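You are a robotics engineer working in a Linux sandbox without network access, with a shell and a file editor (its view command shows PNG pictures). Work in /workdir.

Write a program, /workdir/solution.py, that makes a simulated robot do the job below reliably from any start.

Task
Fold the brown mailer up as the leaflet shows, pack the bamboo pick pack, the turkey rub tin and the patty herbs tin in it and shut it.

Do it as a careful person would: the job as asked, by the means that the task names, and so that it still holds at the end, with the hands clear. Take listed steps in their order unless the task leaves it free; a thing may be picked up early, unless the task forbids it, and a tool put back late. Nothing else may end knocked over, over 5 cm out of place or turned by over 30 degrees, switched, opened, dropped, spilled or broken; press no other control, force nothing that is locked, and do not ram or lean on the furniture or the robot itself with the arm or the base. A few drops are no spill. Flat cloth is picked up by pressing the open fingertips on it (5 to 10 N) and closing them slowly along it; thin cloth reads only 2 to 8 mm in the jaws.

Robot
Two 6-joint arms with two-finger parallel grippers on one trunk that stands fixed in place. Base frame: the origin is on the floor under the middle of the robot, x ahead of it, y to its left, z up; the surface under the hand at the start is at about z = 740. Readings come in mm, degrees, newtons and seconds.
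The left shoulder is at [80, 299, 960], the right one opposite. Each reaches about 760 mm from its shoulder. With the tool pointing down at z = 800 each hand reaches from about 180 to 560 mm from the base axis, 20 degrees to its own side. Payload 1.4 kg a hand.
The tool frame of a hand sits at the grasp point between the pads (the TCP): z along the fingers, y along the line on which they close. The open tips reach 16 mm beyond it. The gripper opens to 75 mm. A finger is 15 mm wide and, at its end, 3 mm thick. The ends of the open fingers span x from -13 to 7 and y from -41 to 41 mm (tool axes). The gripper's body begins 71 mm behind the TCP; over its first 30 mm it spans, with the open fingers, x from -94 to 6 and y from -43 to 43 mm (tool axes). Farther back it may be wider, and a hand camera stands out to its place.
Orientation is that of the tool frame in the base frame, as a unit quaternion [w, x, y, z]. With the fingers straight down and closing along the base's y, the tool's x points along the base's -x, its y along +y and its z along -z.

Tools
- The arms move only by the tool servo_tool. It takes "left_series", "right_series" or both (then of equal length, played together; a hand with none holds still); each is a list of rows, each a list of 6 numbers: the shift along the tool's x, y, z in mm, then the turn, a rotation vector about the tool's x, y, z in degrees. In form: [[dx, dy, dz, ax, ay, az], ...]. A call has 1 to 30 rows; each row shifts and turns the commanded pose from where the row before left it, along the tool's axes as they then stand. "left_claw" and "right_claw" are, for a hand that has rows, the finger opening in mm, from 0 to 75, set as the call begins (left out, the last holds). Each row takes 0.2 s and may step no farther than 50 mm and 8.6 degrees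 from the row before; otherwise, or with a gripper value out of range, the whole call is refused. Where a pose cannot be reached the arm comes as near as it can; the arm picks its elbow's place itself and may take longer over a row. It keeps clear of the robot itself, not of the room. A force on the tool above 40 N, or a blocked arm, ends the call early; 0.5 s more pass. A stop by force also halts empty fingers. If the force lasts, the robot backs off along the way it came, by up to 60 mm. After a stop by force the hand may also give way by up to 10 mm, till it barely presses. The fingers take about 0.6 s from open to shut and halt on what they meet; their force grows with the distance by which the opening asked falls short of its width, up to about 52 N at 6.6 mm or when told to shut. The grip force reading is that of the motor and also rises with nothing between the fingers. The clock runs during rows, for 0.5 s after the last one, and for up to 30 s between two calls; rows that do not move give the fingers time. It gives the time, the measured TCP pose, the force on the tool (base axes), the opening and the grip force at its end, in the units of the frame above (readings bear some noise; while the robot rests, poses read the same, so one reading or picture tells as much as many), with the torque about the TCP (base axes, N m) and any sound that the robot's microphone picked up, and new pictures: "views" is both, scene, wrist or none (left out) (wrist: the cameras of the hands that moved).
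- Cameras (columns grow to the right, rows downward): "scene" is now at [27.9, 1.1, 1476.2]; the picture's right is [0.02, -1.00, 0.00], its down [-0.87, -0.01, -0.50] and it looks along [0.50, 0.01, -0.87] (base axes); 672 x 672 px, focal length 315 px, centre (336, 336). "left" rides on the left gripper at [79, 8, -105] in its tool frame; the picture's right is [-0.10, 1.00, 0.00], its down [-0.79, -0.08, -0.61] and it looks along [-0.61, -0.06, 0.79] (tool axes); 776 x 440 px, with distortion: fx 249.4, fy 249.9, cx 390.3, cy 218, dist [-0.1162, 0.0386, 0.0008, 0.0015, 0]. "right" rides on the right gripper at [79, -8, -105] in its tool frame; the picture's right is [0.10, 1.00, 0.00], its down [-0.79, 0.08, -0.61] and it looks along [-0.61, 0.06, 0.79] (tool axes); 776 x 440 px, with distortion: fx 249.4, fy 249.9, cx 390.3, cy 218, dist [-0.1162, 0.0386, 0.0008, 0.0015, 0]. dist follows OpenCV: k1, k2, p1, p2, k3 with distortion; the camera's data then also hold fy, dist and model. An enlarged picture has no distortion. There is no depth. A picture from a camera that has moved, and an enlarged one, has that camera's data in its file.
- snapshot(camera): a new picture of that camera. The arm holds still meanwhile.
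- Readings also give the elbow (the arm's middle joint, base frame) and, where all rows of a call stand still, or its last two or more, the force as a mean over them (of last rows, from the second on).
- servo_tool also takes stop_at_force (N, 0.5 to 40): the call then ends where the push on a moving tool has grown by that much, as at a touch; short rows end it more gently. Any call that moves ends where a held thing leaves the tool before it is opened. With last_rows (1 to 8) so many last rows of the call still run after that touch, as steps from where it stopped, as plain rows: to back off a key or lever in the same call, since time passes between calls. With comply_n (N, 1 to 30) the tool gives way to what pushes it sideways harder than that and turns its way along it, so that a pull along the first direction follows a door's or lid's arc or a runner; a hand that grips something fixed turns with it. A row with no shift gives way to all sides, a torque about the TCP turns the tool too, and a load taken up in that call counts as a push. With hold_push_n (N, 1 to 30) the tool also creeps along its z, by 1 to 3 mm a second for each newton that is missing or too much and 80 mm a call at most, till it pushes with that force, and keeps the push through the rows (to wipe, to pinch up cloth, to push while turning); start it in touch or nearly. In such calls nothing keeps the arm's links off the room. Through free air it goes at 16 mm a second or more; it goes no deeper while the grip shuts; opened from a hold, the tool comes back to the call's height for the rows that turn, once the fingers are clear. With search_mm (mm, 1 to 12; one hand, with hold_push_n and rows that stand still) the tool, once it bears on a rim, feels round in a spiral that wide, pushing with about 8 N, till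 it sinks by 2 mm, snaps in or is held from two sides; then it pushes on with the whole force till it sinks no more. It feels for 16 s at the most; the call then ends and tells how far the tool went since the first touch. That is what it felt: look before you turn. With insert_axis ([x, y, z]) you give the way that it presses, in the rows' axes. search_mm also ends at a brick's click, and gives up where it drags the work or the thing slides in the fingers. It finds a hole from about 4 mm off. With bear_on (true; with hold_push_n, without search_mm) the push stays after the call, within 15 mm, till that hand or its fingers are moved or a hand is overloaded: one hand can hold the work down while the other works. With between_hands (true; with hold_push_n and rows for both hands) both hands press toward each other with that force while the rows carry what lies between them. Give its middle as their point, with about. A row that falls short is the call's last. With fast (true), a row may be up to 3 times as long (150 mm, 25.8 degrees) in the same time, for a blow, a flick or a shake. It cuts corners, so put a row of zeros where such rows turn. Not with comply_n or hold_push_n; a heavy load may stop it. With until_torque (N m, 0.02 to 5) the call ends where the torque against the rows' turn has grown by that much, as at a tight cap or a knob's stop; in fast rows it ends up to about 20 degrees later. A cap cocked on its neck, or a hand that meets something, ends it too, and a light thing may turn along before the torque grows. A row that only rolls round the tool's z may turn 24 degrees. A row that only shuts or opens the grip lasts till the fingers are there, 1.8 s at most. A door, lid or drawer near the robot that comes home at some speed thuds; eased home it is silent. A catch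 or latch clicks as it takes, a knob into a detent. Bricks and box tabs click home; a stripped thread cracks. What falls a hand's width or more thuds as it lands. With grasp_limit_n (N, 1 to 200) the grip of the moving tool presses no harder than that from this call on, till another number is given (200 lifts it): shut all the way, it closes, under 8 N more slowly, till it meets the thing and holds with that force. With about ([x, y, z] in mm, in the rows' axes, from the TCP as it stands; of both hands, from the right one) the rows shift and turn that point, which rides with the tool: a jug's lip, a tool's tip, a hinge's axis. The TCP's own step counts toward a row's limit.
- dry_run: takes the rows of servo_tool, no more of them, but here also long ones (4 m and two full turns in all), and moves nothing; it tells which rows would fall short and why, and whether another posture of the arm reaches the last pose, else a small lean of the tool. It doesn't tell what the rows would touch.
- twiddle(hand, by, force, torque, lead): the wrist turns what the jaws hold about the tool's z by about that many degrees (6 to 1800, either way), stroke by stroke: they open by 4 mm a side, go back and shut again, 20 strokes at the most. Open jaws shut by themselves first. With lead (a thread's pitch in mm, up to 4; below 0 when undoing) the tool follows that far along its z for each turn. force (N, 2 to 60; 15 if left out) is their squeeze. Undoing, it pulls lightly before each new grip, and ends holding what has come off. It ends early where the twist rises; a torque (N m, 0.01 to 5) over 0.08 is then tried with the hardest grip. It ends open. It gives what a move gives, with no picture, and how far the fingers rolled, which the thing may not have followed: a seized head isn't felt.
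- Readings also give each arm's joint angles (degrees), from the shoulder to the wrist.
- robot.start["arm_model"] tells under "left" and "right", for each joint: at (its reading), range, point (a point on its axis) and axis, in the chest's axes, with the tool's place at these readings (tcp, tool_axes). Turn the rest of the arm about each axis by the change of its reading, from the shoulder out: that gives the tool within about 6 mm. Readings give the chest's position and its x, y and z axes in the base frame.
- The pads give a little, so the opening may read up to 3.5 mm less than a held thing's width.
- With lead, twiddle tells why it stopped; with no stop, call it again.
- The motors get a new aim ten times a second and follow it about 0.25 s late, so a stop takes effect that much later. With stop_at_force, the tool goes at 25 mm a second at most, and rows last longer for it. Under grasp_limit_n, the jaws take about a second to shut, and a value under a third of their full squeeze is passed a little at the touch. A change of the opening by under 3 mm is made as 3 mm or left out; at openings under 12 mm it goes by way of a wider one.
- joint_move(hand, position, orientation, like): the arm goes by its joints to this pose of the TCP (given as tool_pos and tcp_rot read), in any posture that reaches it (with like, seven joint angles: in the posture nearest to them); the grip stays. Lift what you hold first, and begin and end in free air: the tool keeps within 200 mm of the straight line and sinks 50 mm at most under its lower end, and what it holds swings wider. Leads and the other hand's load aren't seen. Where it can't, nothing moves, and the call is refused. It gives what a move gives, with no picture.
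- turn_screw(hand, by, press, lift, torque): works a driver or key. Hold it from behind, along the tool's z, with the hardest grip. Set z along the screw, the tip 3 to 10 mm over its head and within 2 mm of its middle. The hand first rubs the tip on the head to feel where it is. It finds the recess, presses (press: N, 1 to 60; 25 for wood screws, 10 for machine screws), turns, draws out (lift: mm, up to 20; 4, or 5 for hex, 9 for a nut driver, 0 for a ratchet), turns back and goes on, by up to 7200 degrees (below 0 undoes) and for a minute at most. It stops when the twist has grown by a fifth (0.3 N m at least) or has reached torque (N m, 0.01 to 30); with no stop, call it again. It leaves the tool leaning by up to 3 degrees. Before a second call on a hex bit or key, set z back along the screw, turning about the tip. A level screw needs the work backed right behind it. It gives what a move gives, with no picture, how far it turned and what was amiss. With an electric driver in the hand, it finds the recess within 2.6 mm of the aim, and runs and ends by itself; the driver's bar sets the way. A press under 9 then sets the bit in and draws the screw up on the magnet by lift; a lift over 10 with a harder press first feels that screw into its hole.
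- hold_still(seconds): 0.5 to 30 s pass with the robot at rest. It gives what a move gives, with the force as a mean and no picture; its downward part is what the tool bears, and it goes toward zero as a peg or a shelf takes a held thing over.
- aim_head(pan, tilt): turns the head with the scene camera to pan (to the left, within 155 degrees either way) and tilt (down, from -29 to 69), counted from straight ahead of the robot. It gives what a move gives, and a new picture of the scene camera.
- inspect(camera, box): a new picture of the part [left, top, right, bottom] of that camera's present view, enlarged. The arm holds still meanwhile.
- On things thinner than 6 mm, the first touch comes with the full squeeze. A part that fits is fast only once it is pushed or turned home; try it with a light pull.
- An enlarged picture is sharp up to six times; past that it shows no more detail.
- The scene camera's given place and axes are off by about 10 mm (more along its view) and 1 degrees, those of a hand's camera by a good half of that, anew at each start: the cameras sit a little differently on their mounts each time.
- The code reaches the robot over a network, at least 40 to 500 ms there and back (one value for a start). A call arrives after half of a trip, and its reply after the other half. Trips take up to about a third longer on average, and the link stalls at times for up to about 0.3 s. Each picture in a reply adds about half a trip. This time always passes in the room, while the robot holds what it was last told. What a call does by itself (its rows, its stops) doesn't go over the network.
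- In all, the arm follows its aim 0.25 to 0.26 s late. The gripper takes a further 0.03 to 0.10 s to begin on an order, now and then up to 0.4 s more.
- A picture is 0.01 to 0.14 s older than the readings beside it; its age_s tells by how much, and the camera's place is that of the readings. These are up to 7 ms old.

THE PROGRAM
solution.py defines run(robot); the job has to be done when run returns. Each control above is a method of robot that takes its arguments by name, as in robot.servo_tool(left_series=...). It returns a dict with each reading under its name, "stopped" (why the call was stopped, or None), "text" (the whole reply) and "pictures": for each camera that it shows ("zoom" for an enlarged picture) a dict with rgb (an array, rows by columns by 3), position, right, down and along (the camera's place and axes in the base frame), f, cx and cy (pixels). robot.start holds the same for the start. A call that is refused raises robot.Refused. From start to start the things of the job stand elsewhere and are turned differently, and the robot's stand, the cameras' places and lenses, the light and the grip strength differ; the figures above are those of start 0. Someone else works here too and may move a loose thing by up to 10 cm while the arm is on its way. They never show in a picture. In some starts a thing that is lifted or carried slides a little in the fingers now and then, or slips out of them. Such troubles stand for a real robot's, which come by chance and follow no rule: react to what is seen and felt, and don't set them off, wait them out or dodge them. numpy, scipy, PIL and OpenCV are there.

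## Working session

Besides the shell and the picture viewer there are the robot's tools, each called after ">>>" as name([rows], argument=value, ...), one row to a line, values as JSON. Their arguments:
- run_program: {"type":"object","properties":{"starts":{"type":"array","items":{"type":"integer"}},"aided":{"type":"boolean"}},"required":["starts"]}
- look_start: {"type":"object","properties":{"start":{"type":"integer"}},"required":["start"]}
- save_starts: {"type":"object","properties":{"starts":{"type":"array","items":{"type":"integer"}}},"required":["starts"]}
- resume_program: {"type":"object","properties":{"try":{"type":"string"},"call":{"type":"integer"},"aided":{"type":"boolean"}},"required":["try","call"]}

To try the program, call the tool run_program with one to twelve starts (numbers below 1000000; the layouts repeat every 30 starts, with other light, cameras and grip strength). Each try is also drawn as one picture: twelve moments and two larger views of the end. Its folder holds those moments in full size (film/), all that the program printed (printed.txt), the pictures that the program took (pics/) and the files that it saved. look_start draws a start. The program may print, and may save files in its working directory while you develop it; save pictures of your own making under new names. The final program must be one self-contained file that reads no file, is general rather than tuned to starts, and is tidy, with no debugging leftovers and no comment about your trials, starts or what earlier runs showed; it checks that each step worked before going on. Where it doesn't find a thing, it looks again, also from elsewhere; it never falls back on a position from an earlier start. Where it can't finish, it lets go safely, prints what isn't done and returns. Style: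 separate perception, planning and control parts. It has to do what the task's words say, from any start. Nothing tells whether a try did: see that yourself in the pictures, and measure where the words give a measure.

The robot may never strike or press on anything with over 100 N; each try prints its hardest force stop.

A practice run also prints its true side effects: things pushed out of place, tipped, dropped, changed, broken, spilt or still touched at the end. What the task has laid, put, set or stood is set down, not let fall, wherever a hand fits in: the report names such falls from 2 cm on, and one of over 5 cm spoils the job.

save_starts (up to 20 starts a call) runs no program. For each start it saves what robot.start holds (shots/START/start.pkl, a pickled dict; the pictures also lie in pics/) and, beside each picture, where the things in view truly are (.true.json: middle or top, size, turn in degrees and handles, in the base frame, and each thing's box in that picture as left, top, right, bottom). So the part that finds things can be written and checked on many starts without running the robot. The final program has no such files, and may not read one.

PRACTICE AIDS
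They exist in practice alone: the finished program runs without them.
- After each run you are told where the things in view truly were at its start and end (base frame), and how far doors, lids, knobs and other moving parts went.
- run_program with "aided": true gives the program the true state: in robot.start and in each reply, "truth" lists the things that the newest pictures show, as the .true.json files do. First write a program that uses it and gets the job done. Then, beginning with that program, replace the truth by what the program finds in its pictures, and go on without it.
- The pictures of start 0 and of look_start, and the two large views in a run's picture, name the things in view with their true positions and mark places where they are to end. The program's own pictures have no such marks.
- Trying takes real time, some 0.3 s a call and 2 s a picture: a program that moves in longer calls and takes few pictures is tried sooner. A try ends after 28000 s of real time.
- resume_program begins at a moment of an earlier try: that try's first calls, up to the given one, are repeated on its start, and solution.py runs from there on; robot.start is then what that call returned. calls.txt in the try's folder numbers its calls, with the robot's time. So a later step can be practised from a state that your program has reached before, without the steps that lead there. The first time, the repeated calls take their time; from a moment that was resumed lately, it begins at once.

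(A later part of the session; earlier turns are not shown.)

```bash
cd /workdir; cat src/30_camera.py src/32_blank.py src/34_table.py
```

```text
# ======================================================================================
# Perception: pictures
# ======================================================================================

def camera_pose(picture):
    axes = np.array([picture["right"], picture["down"], picture["along"]], float).T
    return pose(picture["position"], Rotation.from_matrix(axes).as_matrix())


class View:
    """A picture with its lens and the best known pose of its camera."""

    def __init__(self, picture, name, joints=None):
        self.name, self.joints = name, joints
        self.camera = self.stated = camera_pose(picture)
        self.focal = np.array([picture["f"], picture.get("fy", picture["f"])])
        self.centre = np.array([picture["cx"], picture["cy"]]) - 0.5
        self.distortion = np.array(picture["dist"], float) if picture.get("dist") is not None else None
        self.raw = np.asarray(picture["rgb"])
        self.rgb = cv2.GaussianBlur(self.raw.astype(np.float32), (0, 0), 0.8)
        self.size = np.array(self.raw.shape[1::-1])

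    def pixels(self, points, camera=None):
        """Pixels of base-frame points; NaN for those beside or behind the camera."""
        local = carry(inverse(self.camera if camera is None else camera), points)
        flat = local[..., :2] / np.where(local[..., 2:] > 5, local[..., 2:], np.nan)
        if self.distortion is not None:
            k1, k2, p1, p2, _ = self.distortion
            x, y = flat[..., 0], flat[..., 1]
            r = x * x + y * y
            gain = 1 + k1 * r + k2 * r * r
            flat = np.stack([x * gain + 2 * p1 * x * y + p2 * (r + 2 * x * x),
                             y * gain + p1 * (r + 2 * y * y) + 2 * p2 * x * y], -1)
        return flat * self.focal + self.centre

    def rays(self, pixels):
        flat = (np.asarray(pixels, float).reshape(-1, 2) - self.centre) / self.focal
        if self.distortion is not None:
            criteria = (cv2.TERM_CRITERIA_COUNT, 20, 0)
            flat = cv2.undistortPointsIter(flat[:, None], np.eye(3), self.distortion, None, None, criteria)[:, 0]
        return np.c_[flat, np.ones(len(flat))] @ self.camera[:3, :3].T

    def on_level(self, pixels, height):
        rays = self.rays(pixels)
        return self.camera[:3, 3] + rays * ((height - self.camera[2, 3]) / rays[:, 2:])

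    def colours(self, pixels):
        """Colours at these pixels; NaN outside the picture."""
        where = np.nan_to_num(pixels, nan=-9.0, posinf=-9.0, neginf=-9.0)
        return np.stack([map_coordinates(self.rgb[..., channel], [where[..., 1], where[..., 0]], order=1, cval=np.nan)
                         for channel in range(3)], -1)

    def from_above(self, xs, ys, height):
        """The picture redrawn on a level plane: rows along xs, columns along ys."""
        grid = np.stack([*np.meshgrid(xs, ys, indexing="ij"), np.full((len(xs), len(ys)), height)], -1)
        return self.colours(self.pixels(grid))

    @cached_property
    def table_hue(self):
        """The hue that the blue table has in this picture."""
        rgb = self.from_above(np.arange(250, 750, 10), np.arange(-480, 480, 10), TABLE_Z).reshape(-1, 3)
        rgb = rgb[np.isfinite(rgb[:, 0])]
        if len(rgb) < 200:
            return TABLE_HUE
        rgb = rgb[rgb.mean(1) > 0.55 * np.percentile(rgb.mean(1), 75)]
        brown = brownness(rgb)
        return np.median(hue(rgb[brown < np.percentile(brown, 5) + 0.12]), 0)

    def warmth(self, rgb):
        """Brownness beyond the table's: some 0.85 on the card, whatever the picture's colour cast."""
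        return brownness(rgb) - self.table_hue @ [1, -1]

    def hue_gap(self, rgb, wanted):
        """How far colours of this picture are from a hue, once the picture's colour cast is taken out."""
        return np.linalg.norm(hue(rgb) - self.table_hue + TABLE_HUE - wanted, axis=-1)


TABLE_HUE = np.array([-0.06, -0.01])
CARD_HUE = np.array([0.29, -0.54])


def hue(rgb):
    """Red and blue against green, as logarithms: it hardly changes with the amount of light."""
    return np.log((rgb[..., ::2] + 4) / (rgb[..., 1:2] + 4))


def brownness(rgb):
    """Red against blue, as a logarithm: the card has more of it than the table, the floor and the walls."""
    return np.log((rgb[..., 0] + 4) / (rgb[..., 2] + 4))


def find_fingertip(grey, guess):
    """Pixel of the dark, upward pointing fingertip near the guess, or None."""
    left, top = np.round(guess).astype(int) - 35
    patch = cv2.resize(grey[top:top + 85, left:left + 70], None, fx=4, fy=4, interpolation=cv2.INTER_CUBIC)
    dark, light = np.percentile(patch[-60:], 15), np.percentile(patch[:200], 60)
    labels = cv2.connectedComponents((patch < (dark + light) / 2).astype(np.uint8))[1]
    finger = np.bincount(labels[-1][labels[-1] > 0], minlength=1).argmax()
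    if finger == 0:
        return None
    rows, columns = np.nonzero(labels == finger)
    end = columns[rows < rows.min() + 12]
    if rows.min() == 0 or np.ptp(end) > 36:
        return None
    return np.array([left + (end.mean() + 0.5) / 4, top + rows.min() / 4]) - 0.5


def fingertip_corners(opening):
    """The points of the fingers that the hand camera sees as their tips (tool frame)."""
    return np.array([[6.0, side * (opening / 2 + 1.0), 15.3] for side in (-1, 1)])


# ======================================================================================
# Perception: the flat blank, and the calibration on it
# ======================================================================================

def outline_samples(names, spacing=4.0):
    """Points along the cut edges of panels on the flat blank: their panels, places and outward normals."""
    owners, points, normals = [], [], []
    for name in names:
        panel = PANELS[name]
        for edge, (a, b) in enumerate(zip(panel.outline, np.roll(panel.outline, -1, 0))):
            length = np.linalg.norm(b - a)
            if edge in panel.joined or length < 7:
                continue
            count = int(length // spacing)
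            for share in (np.arange(count) + 0.5) / count:
                owners.append(name)
                points.append([*(a + share * (b - a)), CARD])
                normals.append([(b - a)[1] / length, (a - b)[0] / length, 0.0])
    return np.array(owners), np.array(points), np.array(normals)


def _blank_border():
    _, points, normals = outline_samples(PANELS)
    beyond = (points + 6 * normals)[:, :2]
    free = [all(cv2.pointPolygonTest(panel.outline.astype(np.float32), tuple(point), False) < 0
                for panel in PANELS.values()) for point in beyond]
    at_tab = (np.abs(points[:, 0]) > 229) & (np.abs(np.abs(points[:, 1]) - 30) < 13)
    return points[free & ~at_tab], normals[free & ~at_tab]


BORDER, BORDER_NORMALS = _blank_border()


def find_blank(view):
    """Rough place of the flat blank, by matching its shape to the brown part of the table."""
    cell = 5.0
    xs, ys = np.arange(-50, 1000, cell), np.arange(-650, 650, cell)
    rgb = view.from_above(xs, ys, TABLE_Z + CARD)
    with np.errstate(invalid="ignore"):
        brown = view.hue_gap(rgb, CARD_HUE) < 0.2
        evidence = brown - 1.0 * ((view.warmth(rgb) < 0.4) & (rgb.mean(-1) > 0.6 * np.median(rgb[brown].mean(-1))))
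    half = 62
    best = (-np.inf, None)
    for yaw in range(0, 360, 4):
        shape = np.zeros((2 * half + 1,) * 2, np.uint8)
        for panel in PANELS.values():
            corners = panel.outline @ rot_z(yaw)[:2, :2].T / cell + half
            cv2.fillPoly(shape, [np.round(corners[:, ::-1]).astype(np.int32)], 1)
        template = 2.0 * shape - cv2.dilate(shape, np.ones((9, 9), np.uint8))
        score = cv2.matchTemplate(evidence.astype(np.float32), template.astype(np.float32), cv2.TM_CCORR)
        i, j = np.unravel_index(score.argmax(), score.shape)
        if score[i, j] / shape.sum() > best[0]:
            best = (score[i, j] / shape.sum(), on_table(xs[i + half], ys[j + half], yaw))
    return best[1] if best[0] > 0.45 else None


def image_normals(view, points, alongs, outwards):
    """Pixels of edge points, and the unit normals of their edges in the picture, pointing outward."""
    pixels = view.pixels(points)
    tangents = view.pixels(points + alongs) - pixels
    normals = tangents[:, ::-1] * [1, -1] / (np.linalg.norm(tangents, axis=1)[:, None] + 1e-9)
    return pixels, normals * np.sign(((view.pixels(points + outwards) - pixels) * normals).sum(1))[:, None]


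def peak_offsets(strength, weight, offsets):
    """For each row, the offset of its best weighted peak (between samples) and that peak's score."""
    score = strength * weight
    index = score[:, 1:-1].argmax(1) + 1
    rows = np.arange(len(index))
    before, peak, after = strength[rows, index - 1], strength[rows, index], strength[rows, index + 1]
    fraction = np.clip(0.5 * (before - after) / np.minimum(before - 2 * peak + after, -1e-6), -1, 1)
    return offsets[index] + fraction * (offsets[1] - offsets[0]), score[rows, index]


def fit_blank(view, place, reach=40):
    """Fits the flat blank's border to a picture.  Gives its pose in the camera's frame, or None."""
    alongs = np.cross([0, 0, 1], BORDER_NORMALS)
    for span in [span for span in (40, 30, 20, 12, 8, 5, 3, 3) if span <= reach]:
        pixels, normals = image_normals(view, carry(place, BORDER), alongs @ place[:3, :3].T,
                                        BORDER_NORMALS @ place[:3, :3].T)
        offsets = np.arange(-span - 5, span + 5.01, 0.5)
        rgb = view.colours(pixels[:, None] + offsets[None, :, None] * normals[:, None])
        red, heat, light = rgb[..., 0] - rgb[..., 2], view.warmth(rgb), rgb.mean(-1)
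        with np.errstate(invalid="ignore"):
            card_to_table = (heat[:, 5:-15] > 0.58) & (heat[:, 20:] < 0.36) & (light[:, 20:] > 0.45 * light[:, 5:-15])
        found, score = peak_offsets(np.nan_to_num(red[:, 9:-11] - red[:, 11:-9]),
                                    card_to_table * np.exp(-0.5 * (offsets[10:-10] / span) ** 2), offsets[10:-10])
        seen = score > 3
        if seen.sum() < 40:
            return None
        targets, normals, points = (pixels + found[:, None] * normals)[seen], normals[seen], carry(place, BORDER[seen])
        middle = points.mean(0)

        def misses(step):
            moved = carry(pose(step[:3]) @ about(middle, turn(step[3:])), points)
            along_normal = np.nan_to_num(((view.pixels(moved) - targets) * normals).sum(1))
            return np.r_[along_normal / max(span / 5, 0.5), step * [0.02, 0.02, 0.02, 0.1, 0.1, 0.1]]

        step = minimise(misses, np.zeros(6), 4, outliers=len(points))
        place = pose(step[:3]) @ about(middle, turn(step[3:])) @ place
    close = np.abs(misses(step)[:-6]) < 2
    if close.sum() < 70 or close.mean() < 0.7 or np.linalg.eigvalsh(np.cov(points[close].T))[1] < 45 ** 2:
        return None
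    return inverse(view.camera) @ place


class Calibration:
    """Finds the errors of both arms and of all cameras from sightings of the blank and of the fingertips."""

    SCENE_SPREAD = np.array([12, 10, 18, 1, 1, 1.0])

    def __init__(self, arms):
        self.arms = arms
        self.scene_errors = np.zeros(6)
        self.places, self.scene_sightings, self.sightings, self.fingertips = [], [], [], []
        self.card_brownness = {camera: [] for camera in ("scene", *HANDS)}

    def camera(self, view):
        """The true pose of a picture's camera, as far as it is known."""
        if view.name == "scene":
            return displaced(view.stated, self.scene_errors)
        return self.arms[view.name].truly(view.joints) @ self.arms[view.name].seat()

    def add_round(self, place, scene_view, hand_views):
        """Takes pictures of the blank as it lay about there.  Gives how many sightings the worse hand has had."""
        self.places.append(np.array([*place[:2, 3], yaw_of(place)]))
        self.scene_sightings.append((scene_view.stated, fit_blank(scene_view, place)))
        self._add_colour(scene_view, self.scene_sightings[-1][1])
        for view in hand_views:
            self._add_fingertips(view)
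        earlier = self.sightings
        for reach in (40, 20, 12):
            self.sightings = list(earlier)
            for view in hand_views:
                self._add_sighting(view, reach)
            self._solve()
        return min(sum(sighting[0] == hand for sighting in self.sightings) for hand in HANDS)

    def _add_sighting(self, view, reach):
        view.camera = self.camera(view)
        blank_in_camera = fit_blank(view, on_table(*self.places[-1]), reach)
        if blank_in_camera is not None:
            self._add_colour(view, blank_in_camera)
            torques = self.arms[view.name].weight_torques(view.joints)
            self.sightings.append((view.name, view.joints, torques, len(self.places) - 1, blank_in_camera))

    def _add_colour(self, view, blank_in_camera):
        colours = view.colours(view.pixels(carry(view.camera @ blank_in_camera, BORDER - 12 * BORDER_NORMALS)))
        self.card_brownness[view.name].append(np.nanpercentile(brownness(colours), 60))

    def _add_fingertips(self, view):
        corners = fingertip_corners(WIDE_OPEN)
        grey = view.rgb.mean(-1)
        found = [find_fingertip(grey, guess) for guess in view.pixels(corners, self.arms[view.name].camera_seat)]
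        if all(pixel is not None for pixel in found):
            self.fingertips.append((view, corners, np.array(found)))

    def _split(self, values):
        left, right, scene, places = np.split(values, np.cumsum([len(ArmModel.SPREAD)] * 2 + [6]))
        return {"left": left, "right": right}, scene, list(places.reshape(-1, 3))

    def _misses(self, values):
        errors, scene, places = self._split(values)
        places = [on_table(*place) for place in places]
        seats = {hand: self.arms[hand].seat(errors[hand]) for hand in HANDS}
        misses = []
        for hand, joints, torques, index, blank_in_camera in self.sightings:
            seen = places[index] @ inverse(seats[hand] @ blank_in_camera)
            misses.append(difference(seen, self.arms[hand].truly(joints, errors[hand], torques)) * [1, 1, 1, 4, 4, 4])
        for view, corners, found in self.fingertips:
            misses.append((view.pixels(corners, seats[view.name]) - found).ravel())
        for (stated, blank_in_camera), place in zip(self.scene_sightings, places):
            misses.append(difference(displaced(stated, scene) @ blank_in_camera, place) * [3, 3, 1.5, 6, 6, 15])
        return np.concatenate(misses + [errors[hand] / ArmModel.SPREAD for hand in HANDS] + [scene / self.SCENE_SPREAD])

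    def _solve(self):
        values = np.concatenate([self.arms[hand].errors for hand in HANDS] + [self.scene_errors] + self.places)
        values = minimise(self._misses, values, 2)
        values = minimise(lambda trial: self._misses(trial) / 2.5, values, 3,
                          outliers=6 * len(self.sightings) + 4 * len(self.fingertips))
        errors, self.scene_errors, self.places = self._split(values)
        for hand in HANDS:
            self.arms[hand].errors = errors[hand]


# ======================================================================================
# Perception: the things to pack, and the table
# ======================================================================================

COMPASS = np.array([(cos(angle), sin(angle)) for angle in range(0, 360, 15)])


def find_item(view, item, height=0.0):
    """Where an item lies (at a height over the table), and the share of its outline that agrees.  None if unseen."""
    mask = ((view.hue_gap(view.rgb, item.colour) < 0.4) & (view.rgb.max(-1) > 22)).astype(np.uint8)
    mask = cv2.morphologyEx(cv2.morphologyEx(mask, cv2.MORPH_CLOSE, np.ones((5, 5))), cv2.MORPH_OPEN, np.ones((3, 3)))
    blobs = sorted(cv2.findContours(mask, cv2.RETR_EXTERNAL, cv2.CHAIN_APPROX_NONE)[0], key=cv2.contourArea)
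    fits = [_fit_item(view, item, cv2.convexHull(blob)[:, 0].astype(float), height) for blob in blobs[-4:]]
    return max((fit for fit in fits if fit), key=lambda fit: fit[1], default=None)


def _fit_item(view, item, hull, height):
    flat = view.on_level(hull, TABLE_Z + height + 0.7 * item.height)[:, :2]
    middle, size, yaw = cv2.minAreaRect(flat.astype(np.float32))
    if not (100 < middle[0] < 900 and abs(middle[1]) < 620 and 20 < min(size) and 35 < max(size) < 150):
        return None
    scale = np.linalg.norm(np.ptp(hull, axis=0)) / np.linalg.norm(np.ptp(flat, axis=0))
    extent = (hull @ COMPASS.T).max(0) + 0.5

    def misses(values):
        corners = view.pixels(carry(on_table(*values, height), item.corners))
        return np.r_[np.nan_to_num((corners @ COMPASS.T).max(0) - extent, nan=99) / (1.5 * scale + 0.5), 0.01 * values[2]]

    values = minimise(misses, [*middle, wrap(2 * yaw + 180 * (size[0] < size[1])) / 2], 8, outliers=len(COMPASS), nudge=0.2)
    agreement = np.mean(np.abs(misses(values)[:-1]) < 1.6)
    return (on_table(*values, height), agreement) if agreement > 0.25 else None


class Table:
    """A map of the table: its front edge, and the room up to its other edges and to what stands on it."""

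    CELL = 5.0
    XS, YS = np.arange(100, 950, CELL), np.arange(-650, 650, CELL)

    def __init__(self, view, blank, items):
        rgb = np.nan_to_num(view.from_above(self.XS, self.YS, TABLE_Z))
        blue, light = view.hue_gap(rgb, TABLE_HUE) < 0.15, rgb.mean(-1)
        bare = (blue & (light > 0.45 * np.median(light[blue]))).astype(np.uint8)
        bare = cv2.morphologyEx(bare, cv2.MORPH_OPEN, np.ones((5, 5)))
        loose = np.zeros_like(bare)
        for corners in [carry(blank, BORDER)] + [carry(place, item.corners) for item, place in items.items()]:
            seen = view.on_level(view.pixels(corners), TABLE_Z)
            cv2.fillConvexPoly(loose, cv2.convexHull(np.round(self._cells(seen).T[:, ::-1]).astype(np.int32)), 1)
        parts = cv2.connectedComponents(bare)[1]
        columns = (bare & np.isin(parts, parts[self.XS > 420]))[:, np.abs(self.YS) < 400]
        self.front = self.XS[int(np.percentile(columns.argmax(0)[columns.any(0)], 25))]
        free = cv2.morphologyEx(bare | cv2.dilate(loose, np.ones((5, 5))), cv2.MORPH_CLOSE, np.ones((7, 7)))
        free[self.XS < self.front + 30] = 1
        self._room = cv2.distanceTransform(free, cv2.DIST_L2, 5) * self.CELL

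    def _cells(self, points):
        return np.array([points[..., 0] - self.XS[0], points[..., 1] - self.YS[0]]) / self.CELL

    def room(self, points):
        """Distance from the nearest thing or edge, the front edge apart."""
        return map_coordinates(self._room, self._cells(np.atleast_2d(points)), order=1, mode="nearest")
```

```bash
cd /workdir; time python3 tools/mock.py all 0 12 | cut -c1-170
```

```text
0 567 s 288 calls cal12 i[ 325. -416.] i[325. 388.] B[349.  36.]-144 B[315.   0.]-90 B[330.   0.]-90 cal14
1 550 s 278 calls cal10 i[418. 388.] i[325. 388.] B[378. -25.]-56 B[370.  -0.]-90 cal14
2 561 s 284 calls cal13 i[510. 388.] i[366. 388.] i[ 455. -416.] B[420.   0.]-90 cal14
3 543 s 278 calls cal13 i[ 455. -416.] i[510. 388.] B[420.   0.]-90 cal14
4 557 s 282 calls cal12 i[418. 388.] i[325. 388.] B[402.  39.]-150 B[395.   0.]-90 cal14
5 581 s 294 calls cal12 i[ 325. -416.] i[325. 388.] i[510. 388.] B[342.  31.]-134 B[315.   0.]-90 B[330.   0.]-90 cal14
6 557 s 282 calls cal9 i[ 455. -416.] i[510. 388.] i[418. 388.] B[325.  -0.]-90 B[355.   0.]-90 cal14
7 544 s 276 calls cal12 i[418. 388.] i[325. 388.] B[340.   0.]-90 cal14
8 531 s 272 calls cal13 i[ 455. -416.] B[330.   0.]-90 cal14
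9 541 s 276 calls cal12 i[ 455. -416.] B[360.   0.]-90 B[390.   0.]-90 cal14
10 553 s 286 calls cal14 i[ 390. -416.] i[325. 388.] i[418. 388.] B[350.   0.]-90 cal14
11 555 s 284 calls cal13 i[510. 388.] i[ 455. -416.] i[376. 388.] B[420.  -0.]-90 cal14
12 566 s 290 calls cal13 i[ 325. -416.] i[418. 388.] i[325. 388.] B[373.  32.]-134 B[360.   0.]-90 cal14
13 543 s 280 calls cal14 i[ 455. -416.] i[510. 432.] B[380.   0.]-90 cal14
14 557 s 282 calls cal12 i[510. 388.] i[426. 388.] i[ 455. -416.] B[425.   0.]-90 cal14
15 555 s 278 calls cal10 i[ 455. -416.] B[376. -44.]14 B[367. -35.]-38 B[350.   0.]-90 cal14
16 596 s 304 calls cal14 i[ 390. -416.] i[510. 388.] i[418. 388.] B[378. -43.]17 B[368. -36.]-37 B[320.   0.]-90 B[335.  -0.]-90 cal14
17 559 s 286 calls cal14 i[ 455. -416.] i[346. 388.] i[510. 388.] B[420.  -0.]-90 cal14
18 553 s 284 calls cal13 i[510. 388.] i[ 455. -416.] i[386. 388.] B[420.   0.]-90 cal14
19 565 s 288 calls cal12 i[325. 388.] i[510. 388.] i[ 455. -416.] B[380.   0.]-90 B[395.  -0.]-90 cal14
20 565 s 286 calls cal11 i[ 455. -416.] i[510. 388.] i[366. 388.] B[405.  -0.]-90 B[420.   0.]-90 cal14
21 563 s 290 calls cal13 i[510. 388.] i[ 325. -416.] i[418. 388.] B[325.   0.]-90 B[355.   0.]-90 cal14
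22 559 s 286 calls cal14 i[ 325. -416.] i[510. 388.] B[356.  30.]-132 B[345.  -0.]-90 cal14
23 567 s 288 calls cal12 i[ 325. -416.] i[510. 388.] i[325. 388.] B[310.   0.]-90 B[340.   0.]-90 cal14
24 585 s 296 calls cal13 i[ 455. -416.] i[325. 388.] i[510. 388.] B[437. -45.]3 B[404. -33.]-44 B[390.  -0.]-90 cal14
25 541 s 274 calls cal11 i[510. 432.] i[ 455. -416.] B[420.   0.]-90 cal14
26 556 s 282 calls cal12 i[418. 388.] i[325. 388.] B[379. -27.]-53 B[370.   0.]-90 cal14
27 569 s 288 calls cal12 i[ 455. -416.] i[510. 388.] i[372. 388.] B[405.   0.]-90 B[420.   0.]-90 cal14
28 548 s 276 calls cal9 i[510. 388.] i[325. 388.] B[399. -27.]-54 B[390.   0.]-90 cal14
29 555 s 282 calls cal12 i[325. 388.] i[ 325. -416.] B[320.   0.]-90 B[350.  -0.]-90 cal14
real	1m40.300s
user	1m39.935s
sys	0m0.170s
```

```bash
cd /workdir; cat src/36_track.py
```

```text
# ======================================================================================
# Perception: the mailer in any state of folding
#
# The edges of its panels are matched to the pictures of all cameras at once: where card meets
# something else by the change of hue, where card lies before card by the change of light.
# ======================================================================================

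class Edges:
    """Points along the cut edges and the creases of all panels, on the flat blank."""

    def __init__(self, spacing=6.0):
        panels, points, normals, cut = [], [], [], []
        for index, (name, panel) in enumerate(PANELS.items()):
            for edge, (a, b) in enumerate(zip(panel.outline, np.roll(panel.outline, -1, 0))):
                along, count = unit([*(b - a), 0]), int(np.linalg.norm(b - a) // spacing)
                on_crease = np.linalg.norm(np.cross(panel.axis, [*(a + b) / 2, CARD / 2] - panel.pivot)) < 0.5
                if edge not in panel.joined or (on_crease and panel.parent):
                    for share in (np.arange(count) + 0.5) / max(count, 1):
                        panels.append(index)
                        points.append([*(a + share * (b - a)), CARD / 2])
                        normals.append([along[1], -along[0], 0])
                        cut.append(not on_crease)
        self.panels, self.points, self.normals, self.cut = map(np.array, (panels, points, normals, cut))


def hangs_on(name, crease):
    return name is not None and (name == crease or hangs_on(PANELS[name].parent, crease))


def _panel_map():
    """Which panel covers each square millimetre of the blank, counted from 1."""
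    cells = np.zeros((500, 500), np.uint8)
    for index, panel in enumerate(PANELS.values()):
        cv2.fillPoly(cells, [np.round(panel.outline + MAP_ORIGIN).astype(np.int32)], index + 1)
    return cells.T


EDGES = Edges()
MAP_ORIGIN = np.array([250, 160])
PANEL_MAP = _panel_map()
MOVED_BY = np.array([[hangs_on(name, crease) for crease in CREASES] for name in PANELS])


def first_hits(frames, eye, points):
    """How far before each point the line of sight first meets a panel: below 0 behind it, minus infinity if it meets none."""
    turns, shifts = frames[:, :3, :3], frames[:, :3, 3]
    origins, rays = (eye - shifts)[:, None] @ turns, (points - eye) @ turns
    shares = (CARD / 2 - origins[..., 2]) / (rays[..., 2] + 1e-9)
    cells = np.clip(origins[..., :2] + shares[..., None] * rays[..., :2] + MAP_ORIGIN + 0.5, 0, 499).astype(int)
    hit = (PANEL_MAP[cells[..., 0], cells[..., 1]] == np.arange(1, len(frames) + 1)[:, None]) & (shares > 0)
    return (1 - np.where(hit, shares, np.inf).min(0)) * np.linalg.norm(points - eye, axis=1)


class SeenEdges:
    """The mailer's edge points as a camera would see them.  `across` points out of the panel, square to the line of sight."""

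    def __init__(self, mailer, eye):
        frames = np.array([mailer.frame(name) for name in PANELS])
        turns = frames[EDGES.panels, :3, :3]
        middles = np.einsum("nij,nj->ni", turns, EDGES.points) + frames[EDGES.panels, :3, 3]
        outward, faces = np.einsum("nij,nj->ni", turns, EDGES.normals), turns[:, :, 2]
        rays = (middles - eye) / np.linalg.norm(middles - eye, axis=1)[:, None]
        across = np.cross(np.cross(faces, outward), rays)
        self.length = np.linalg.norm(across, axis=1) + 1e-9
        self.breadth = np.abs((across * outward).sum(1)) / self.length
        self.across = across * (np.sign((across * outward).sum(1)) / self.length)[:, None]
        self.outward, self.middles = outward, middles
        thickness = CARD / 2 * np.where(EDGES.cut, np.abs((faces * self.across).sum(1)), 1)
        self.rims = middles + thickness[:, None] * self.across
        visible = first_hits(frames, eye, middles - 2 * outward) < 2
        backdrop = first_hits(frames, eye, self.rims + 2.5 * self.across)
        folds = np.abs([0, *mailer.angles.values()])[EDGES.panels] > 45
        self.skyline = visible & np.isinf(backdrop)
        self.inner = visible & np.isfinite(backdrop) & (backdrop < 2) & (EDGES.cut | folds)


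class Sight:
    """What a picture says of the card: how much each pixel is like it, and where it has sharp lines.  NaN where hidden."""

    def __init__(self, view, card_brownness, obstacles):
        self.view, self.eye = view, view.camera[:3, 3]
        hidden = np.zeros(view.rgb.shape[:2], np.uint8)
        for part in obstacles:
            pixels = view.pixels(part)
            pixels = np.clip(pixels[np.isfinite(pixels[:, 0])], -9999, 9999).astype(np.int32)
            if len(pixels) > 2:
                cv2.fillConvexPoly(hidden, cv2.convexHull(pixels), 1)
        hues = hue(view.rgb)
        coloured = np.abs(hues[..., 0] + 0.62 * hues[..., 1] - 0.02) > 0.3
        hidden |= cv2.dilate(cv2.morphologyEx(coloured.astype(np.uint8), cv2.MORPH_OPEN, np.ones((3, 3))), np.ones((7, 7)))
        unknown = np.where(hidden, np.nan, 0).astype(np.float32)
        self.brown = np.minimum(brownness(view.rgb) - card_brownness, 0.1) + unknown
        self.card = np.clip((self.brown + 0.24) / 0.16, 0, 1)
        light = np.log(view.rgb[..., 0] + view.rgb[..., 1] + 30)
        slopes = [cv2.Sobel(light, cv2.CV_32F, dx, 1 - dx) ** 2 for dx in (0, 1)]
        ridges = np.sqrt(cv2.GaussianBlur(sum(slopes), (0, 0), 1.2))
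        self.ridges = ridges / np.median(ridges[brownness(view.rgb) > card_brownness - 0.3]) + unknown
        self.lines = np.clip((cv2.dilate(np.nan_to_num(self.ridges), np.ones((5, 5))) - 2.2) / 2, 0, 1) + unknown

    def read(self, picture, points):
        return self.sample(picture, self.view.pixels(points))

    @staticmethod
    def sample(picture, pixels):
        flat = np.nan_to_num(pixels, nan=-9, posinf=-9, neginf=-9).astype(np.float32).reshape(-1, pixels.shape[-2], 2)
        return cv2.remap(picture, flat, None, cv2.INTER_LINEAR, borderValue=np.nan).reshape(pixels.shape[:-1])

    def support(self, edges, slack, move=lambda points: points):
        """How much the picture speaks for these edges, each within some slack.  `move` may give many places for them."""
        depth = np.minimum(slack / (edges.breadth + 1e-3), 14)[:, None]
        inside = self.read(self.card, move(edges.middles - depth * edges.outward))
        outside = self.read(self.card, move(edges.rims + slack * edges.across))
        lines = self.read(self.lines, move(edges.middles))
        weight = edges.length * np.minimum(edges.breadth / 0.25, 1)
        score = np.nan_to_num(inside - 1) + np.nan_to_num(inside * (1 - 1.7 * outside)) * edges.skyline
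        return (weight * score + edges.length * np.nan_to_num(inside * 0.6 * (lines - 0.4)) * edges.inner).sum(-1)

    def offsets(self, edges, span):
        """How far across each edge point the nearest fitting edge of the picture lies, and how sure it is (NaN if hidden)."""
        points = np.where(edges.skyline[:, None], edges.rims, edges.middles)
        pixels = self.view.pixels(points)
        steps = self.view.pixels(points + edges.across) - pixels
        pixel = (steps / np.linalg.norm(steps, axis=1)[:, None])[:, None]
        offsets = np.linspace(-span, span, int(2 * span) + 9)
        line = pixels[:, None] + offsets[:, None] * steps[:, None]
        gate = self.sample(self.card, line - 3 * pixel) * (1 - self.sample(self.card, line + 3 * pixel))
        drop = self.sample(self.brown, line - pixel) - self.sample(self.brown, line + pixel)
        ridges = self.sample(self.ridges, line)
        strength = np.where(edges.skyline[:, None], drop / 0.15, ridges / 4)
        fitting = np.where(edges.skyline[:, None], gate, (ridges > 2.8) * self.sample(self.card, line))
        peaks = (strength > np.roll(strength, 1, 1)) & (strength >= np.roll(strength, -1, 1))
        weight = np.nan_to_num(peaks * fitting * np.exp(-0.5 * (offsets / span) ** 2) / np.maximum(strength, 1) ** 0.7)
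        found, score = peak_offsets(np.nan_to_num(strength), weight, offsets)
        trust = np.clip(2 * score - 0.5, 0, 1) * edges.length * (edges.skyline + 0.4 * edges.inner)
        return found, trust + 0 * gate[:, len(offsets) // 2]


class Tracker:
    """Fits the mailer to pictures, beginning with what is expected.

    A crease is the less sure, the more it is expected to have moved since it was last seen; `doubts` holds the least
    spread for each.  `holds` lists the gripped panels, each with points between the fingers (base frame) and where on
    the flat blank these are.
    """

    PIVOT = PANELS["back"].pivot

    def __init__(self, expected, seen, doubts, sights, holds):
        self.expected, self.sights, self.holds = expected, sights, holds
        self.changes = np.array([expected.angles[crease] - seen.angles[crease] for crease in CREASES])
        rocking = [2, 10, 2] if abs(expected.tilt()) > 8 else [0.2, 0.2, 0.2]
        folding = np.maximum([doubts[crease] for crease in CREASES], (10 + 0.4 * np.abs(self.changes)) * (self.changes != 0))
        self.spreads = np.r_[25, 25, rocking, 8, folding]

    def state(self, values):
        """The mailer after a shift and a turn about its back crease, and with its creases folded further."""
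        place = self.expected.place @ pose(self.PIVOT) @ twist(values[:6]) @ pose(-self.PIVOT)
        return Mailer(place, dict(zip(CREASES, values[6:] + list(self.expected.angles.values()))))

    def locate(self, reach):
        """The best fit within a reach of the expected place, and the share of the outline in view that agrees with it."""
        values = self._refine(np.zeros(len(self.spreads)), [], (4, 4))[0]
        values = self._search_place(values, reach)
        if np.abs(self.changes).max() > 20:
            values = max([values] + [np.r_[values[:6], -share * self.changes] for share in np.linspace(0, 1, 21)], key=self._merit)
        for index in 6 + np.flatnonzero(self.spreads[6:] > 5):
            values = self._search_angle(values, index)
        values, agreement = self._refine(values, self.sights, (14, 10, 7, 5, 3, 3))
        return self.state(values), agreement

    def _search_place(self, values, reach):
        mailer, step = self.state(values), max(reach / 10, 5)
        edges = [SeenEdges(mailer, sight.eye) for sight in self.sights]
        shifts = np.stack(np.meshgrid(*[np.arange(-reach, reach + 1, step)] * 2, [0]), -1).reshape(-1, 3)
        pivot, best = carry(mailer.place, self.PIVOT), (-np.inf, None)
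        for yaw in np.arange(-reach, reach + 1, 2 * step) / 4:
            def move(points):
                return carry(about(pivot, rot_z(yaw)), points) + (shifts @ self.expected.place[:3, :3].T * [1, 1, 0])[:, None]
            scores = sum(sight.support(seen, step, move) for sight, seen in zip(self.sights, edges))
            scores -= 0.2 * np.linalg.norm(shifts, axis=1) + 0.5 * abs(yaw)
            if scores.max() > best[0]:
                best = scores.max(), np.r_[shifts[scores.argmax()], 0, 0, yaw, np.zeros(len(CREASES))]
        return values + best[1]

    def _search_angle(self, values, index):
        crease = CREASES[index - 6]
        panel, spread = PANELS[crease], self.spreads[index]
        lever = np.linalg.norm(np.cross(panel.axis, EDGES.points[MOVED_BY[EDGES.panels, index - 6]] - panel.pivot), axis=1).max()
        step = min(np.degrees(7 / lever), 4)
        changes = np.arange(-(2.5 * spread // step), 2.5 * spread // step + 1) * step
        changes = changes[np.abs(self.expected.angles[crease] + changes - 75) < 105]
        return max([values] + [np.r_[values[:index], change, values[index + 1:]] for change in changes], key=self._merit)

    def _merit(self, values):
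        mailer = self.state(values)
        return (sum(sight.support(SeenEdges(mailer, sight.eye), 4) for sight in self.sights)
                - 2 * np.abs(values / self.spreads)[6:].sum() - np.log1p(self._slips(mailer)[0] ** 2).sum())

    def _slopes(self, mailer, panels, points, directions):
        """How far points of panels move along directions, for each unit of each value."""
        axes = np.vstack([mailer.place[:3, :3].T] + [mailer.direction(crease, *PANELS[crease].axis) for crease in CREASES])
        pivots = np.array([carry(mailer.place, self.PIVOT)] * 3 + [mailer.point(crease, *PANELS[crease].pivot) for crease in CREASES])
        turning = np.radians(np.cross(points, directions) @ axes.T - directions @ np.cross(axes, pivots).T)
        turning[:, 3:] *= MOVED_BY[panels]
        return np.c_[directions @ self.expected.place[:3, :3], turning]

    def _slips(self, mailer):
        """How far the gripped panels are from the fingers, in units of what is likely; and the slopes of that."""
        misses, slopes = [np.zeros(0)], [np.zeros((0, len(self.spreads)))]
        for name, points, on_blank in self.holds:
            frame = mailer.frame(name)
            for direction in (frame[:3, :3] / [5, 5, 1.5]).T:
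                misses.append((points - carry(frame, on_blank)) @ direction)
                slopes.append(self._slopes(mailer, list(PANELS).index(name), carry(frame, on_blank), np.tile(direction, (len(points), 1))))
        return np.concatenate(misses), np.vstack(slopes)

    def _refine(self, values, sights, spans):
        """Robust least squares on the edges.  Each camera may sit a little off its known place."""
        count, agreed, in_view = len(values), 0, 0
        play = np.concatenate([self.spreads] + [[0.3] * 3 + [0.02] * 3 if sight.view.name == "scene" else [1.5] * 3 + [0.5] * 3
                                                for sight in sights])
        values = np.r_[values, np.zeros(len(play) - count)]
        for span in spans:
            mailer, agreed, in_view = self.state(values[:count]), 0, 0
            misses, slopes = self._slips(mailer)
            rows = [(misses, np.pad(slopes, ((0, 0), (0, len(play) - count))), np.ones(len(misses)))]
            for index, sight in enumerate(sights):
                edges, own = SeenEdges(mailer, sight.eye), slice(count + 6 * index, count + 6 * index + 6)
                slopes = np.zeros((len(edges.rims), len(play)))
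                slopes[:, :count] = self._slopes(mailer, EDGES.panels, edges.rims, edges.across)
                slopes[:, own] = np.c_[edges.across, np.radians(np.cross(edges.rims - sight.eye, edges.across))]
                drift = (slopes[:, own] @ values[own])[:, None] * edges.across
                edges.rims, edges.middles = edges.rims + drift, edges.middles + drift
                found, trust = sight.offsets(edges, span)
                used, scale = trust > 0, max(span / 3.5, 1.2)
                rows.append((found[used] / scale, slopes[used] / scale, 0.4 * trust[used]))
                clear = edges.skyline & np.isfinite(trust) & (edges.breadth > 0.2)
                agreed, in_view = agreed + (clear & used & (np.abs(found) < 2)).sum(), in_view + clear.sum()
            misses, slopes, trust = (np.concatenate(column) for column in zip(*rows))
            step = np.zeros(len(play))
            for _ in range(4):
                weighted = slopes.T * trust / (1 + (misses - slopes @ step) ** 2)
                step = np.linalg.solve(weighted @ slopes + np.diag(play ** -2.0), weighted @ misses - values / play ** 2)
            values = values + step
        return values[:count], agreed / (in_view + 20)
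```

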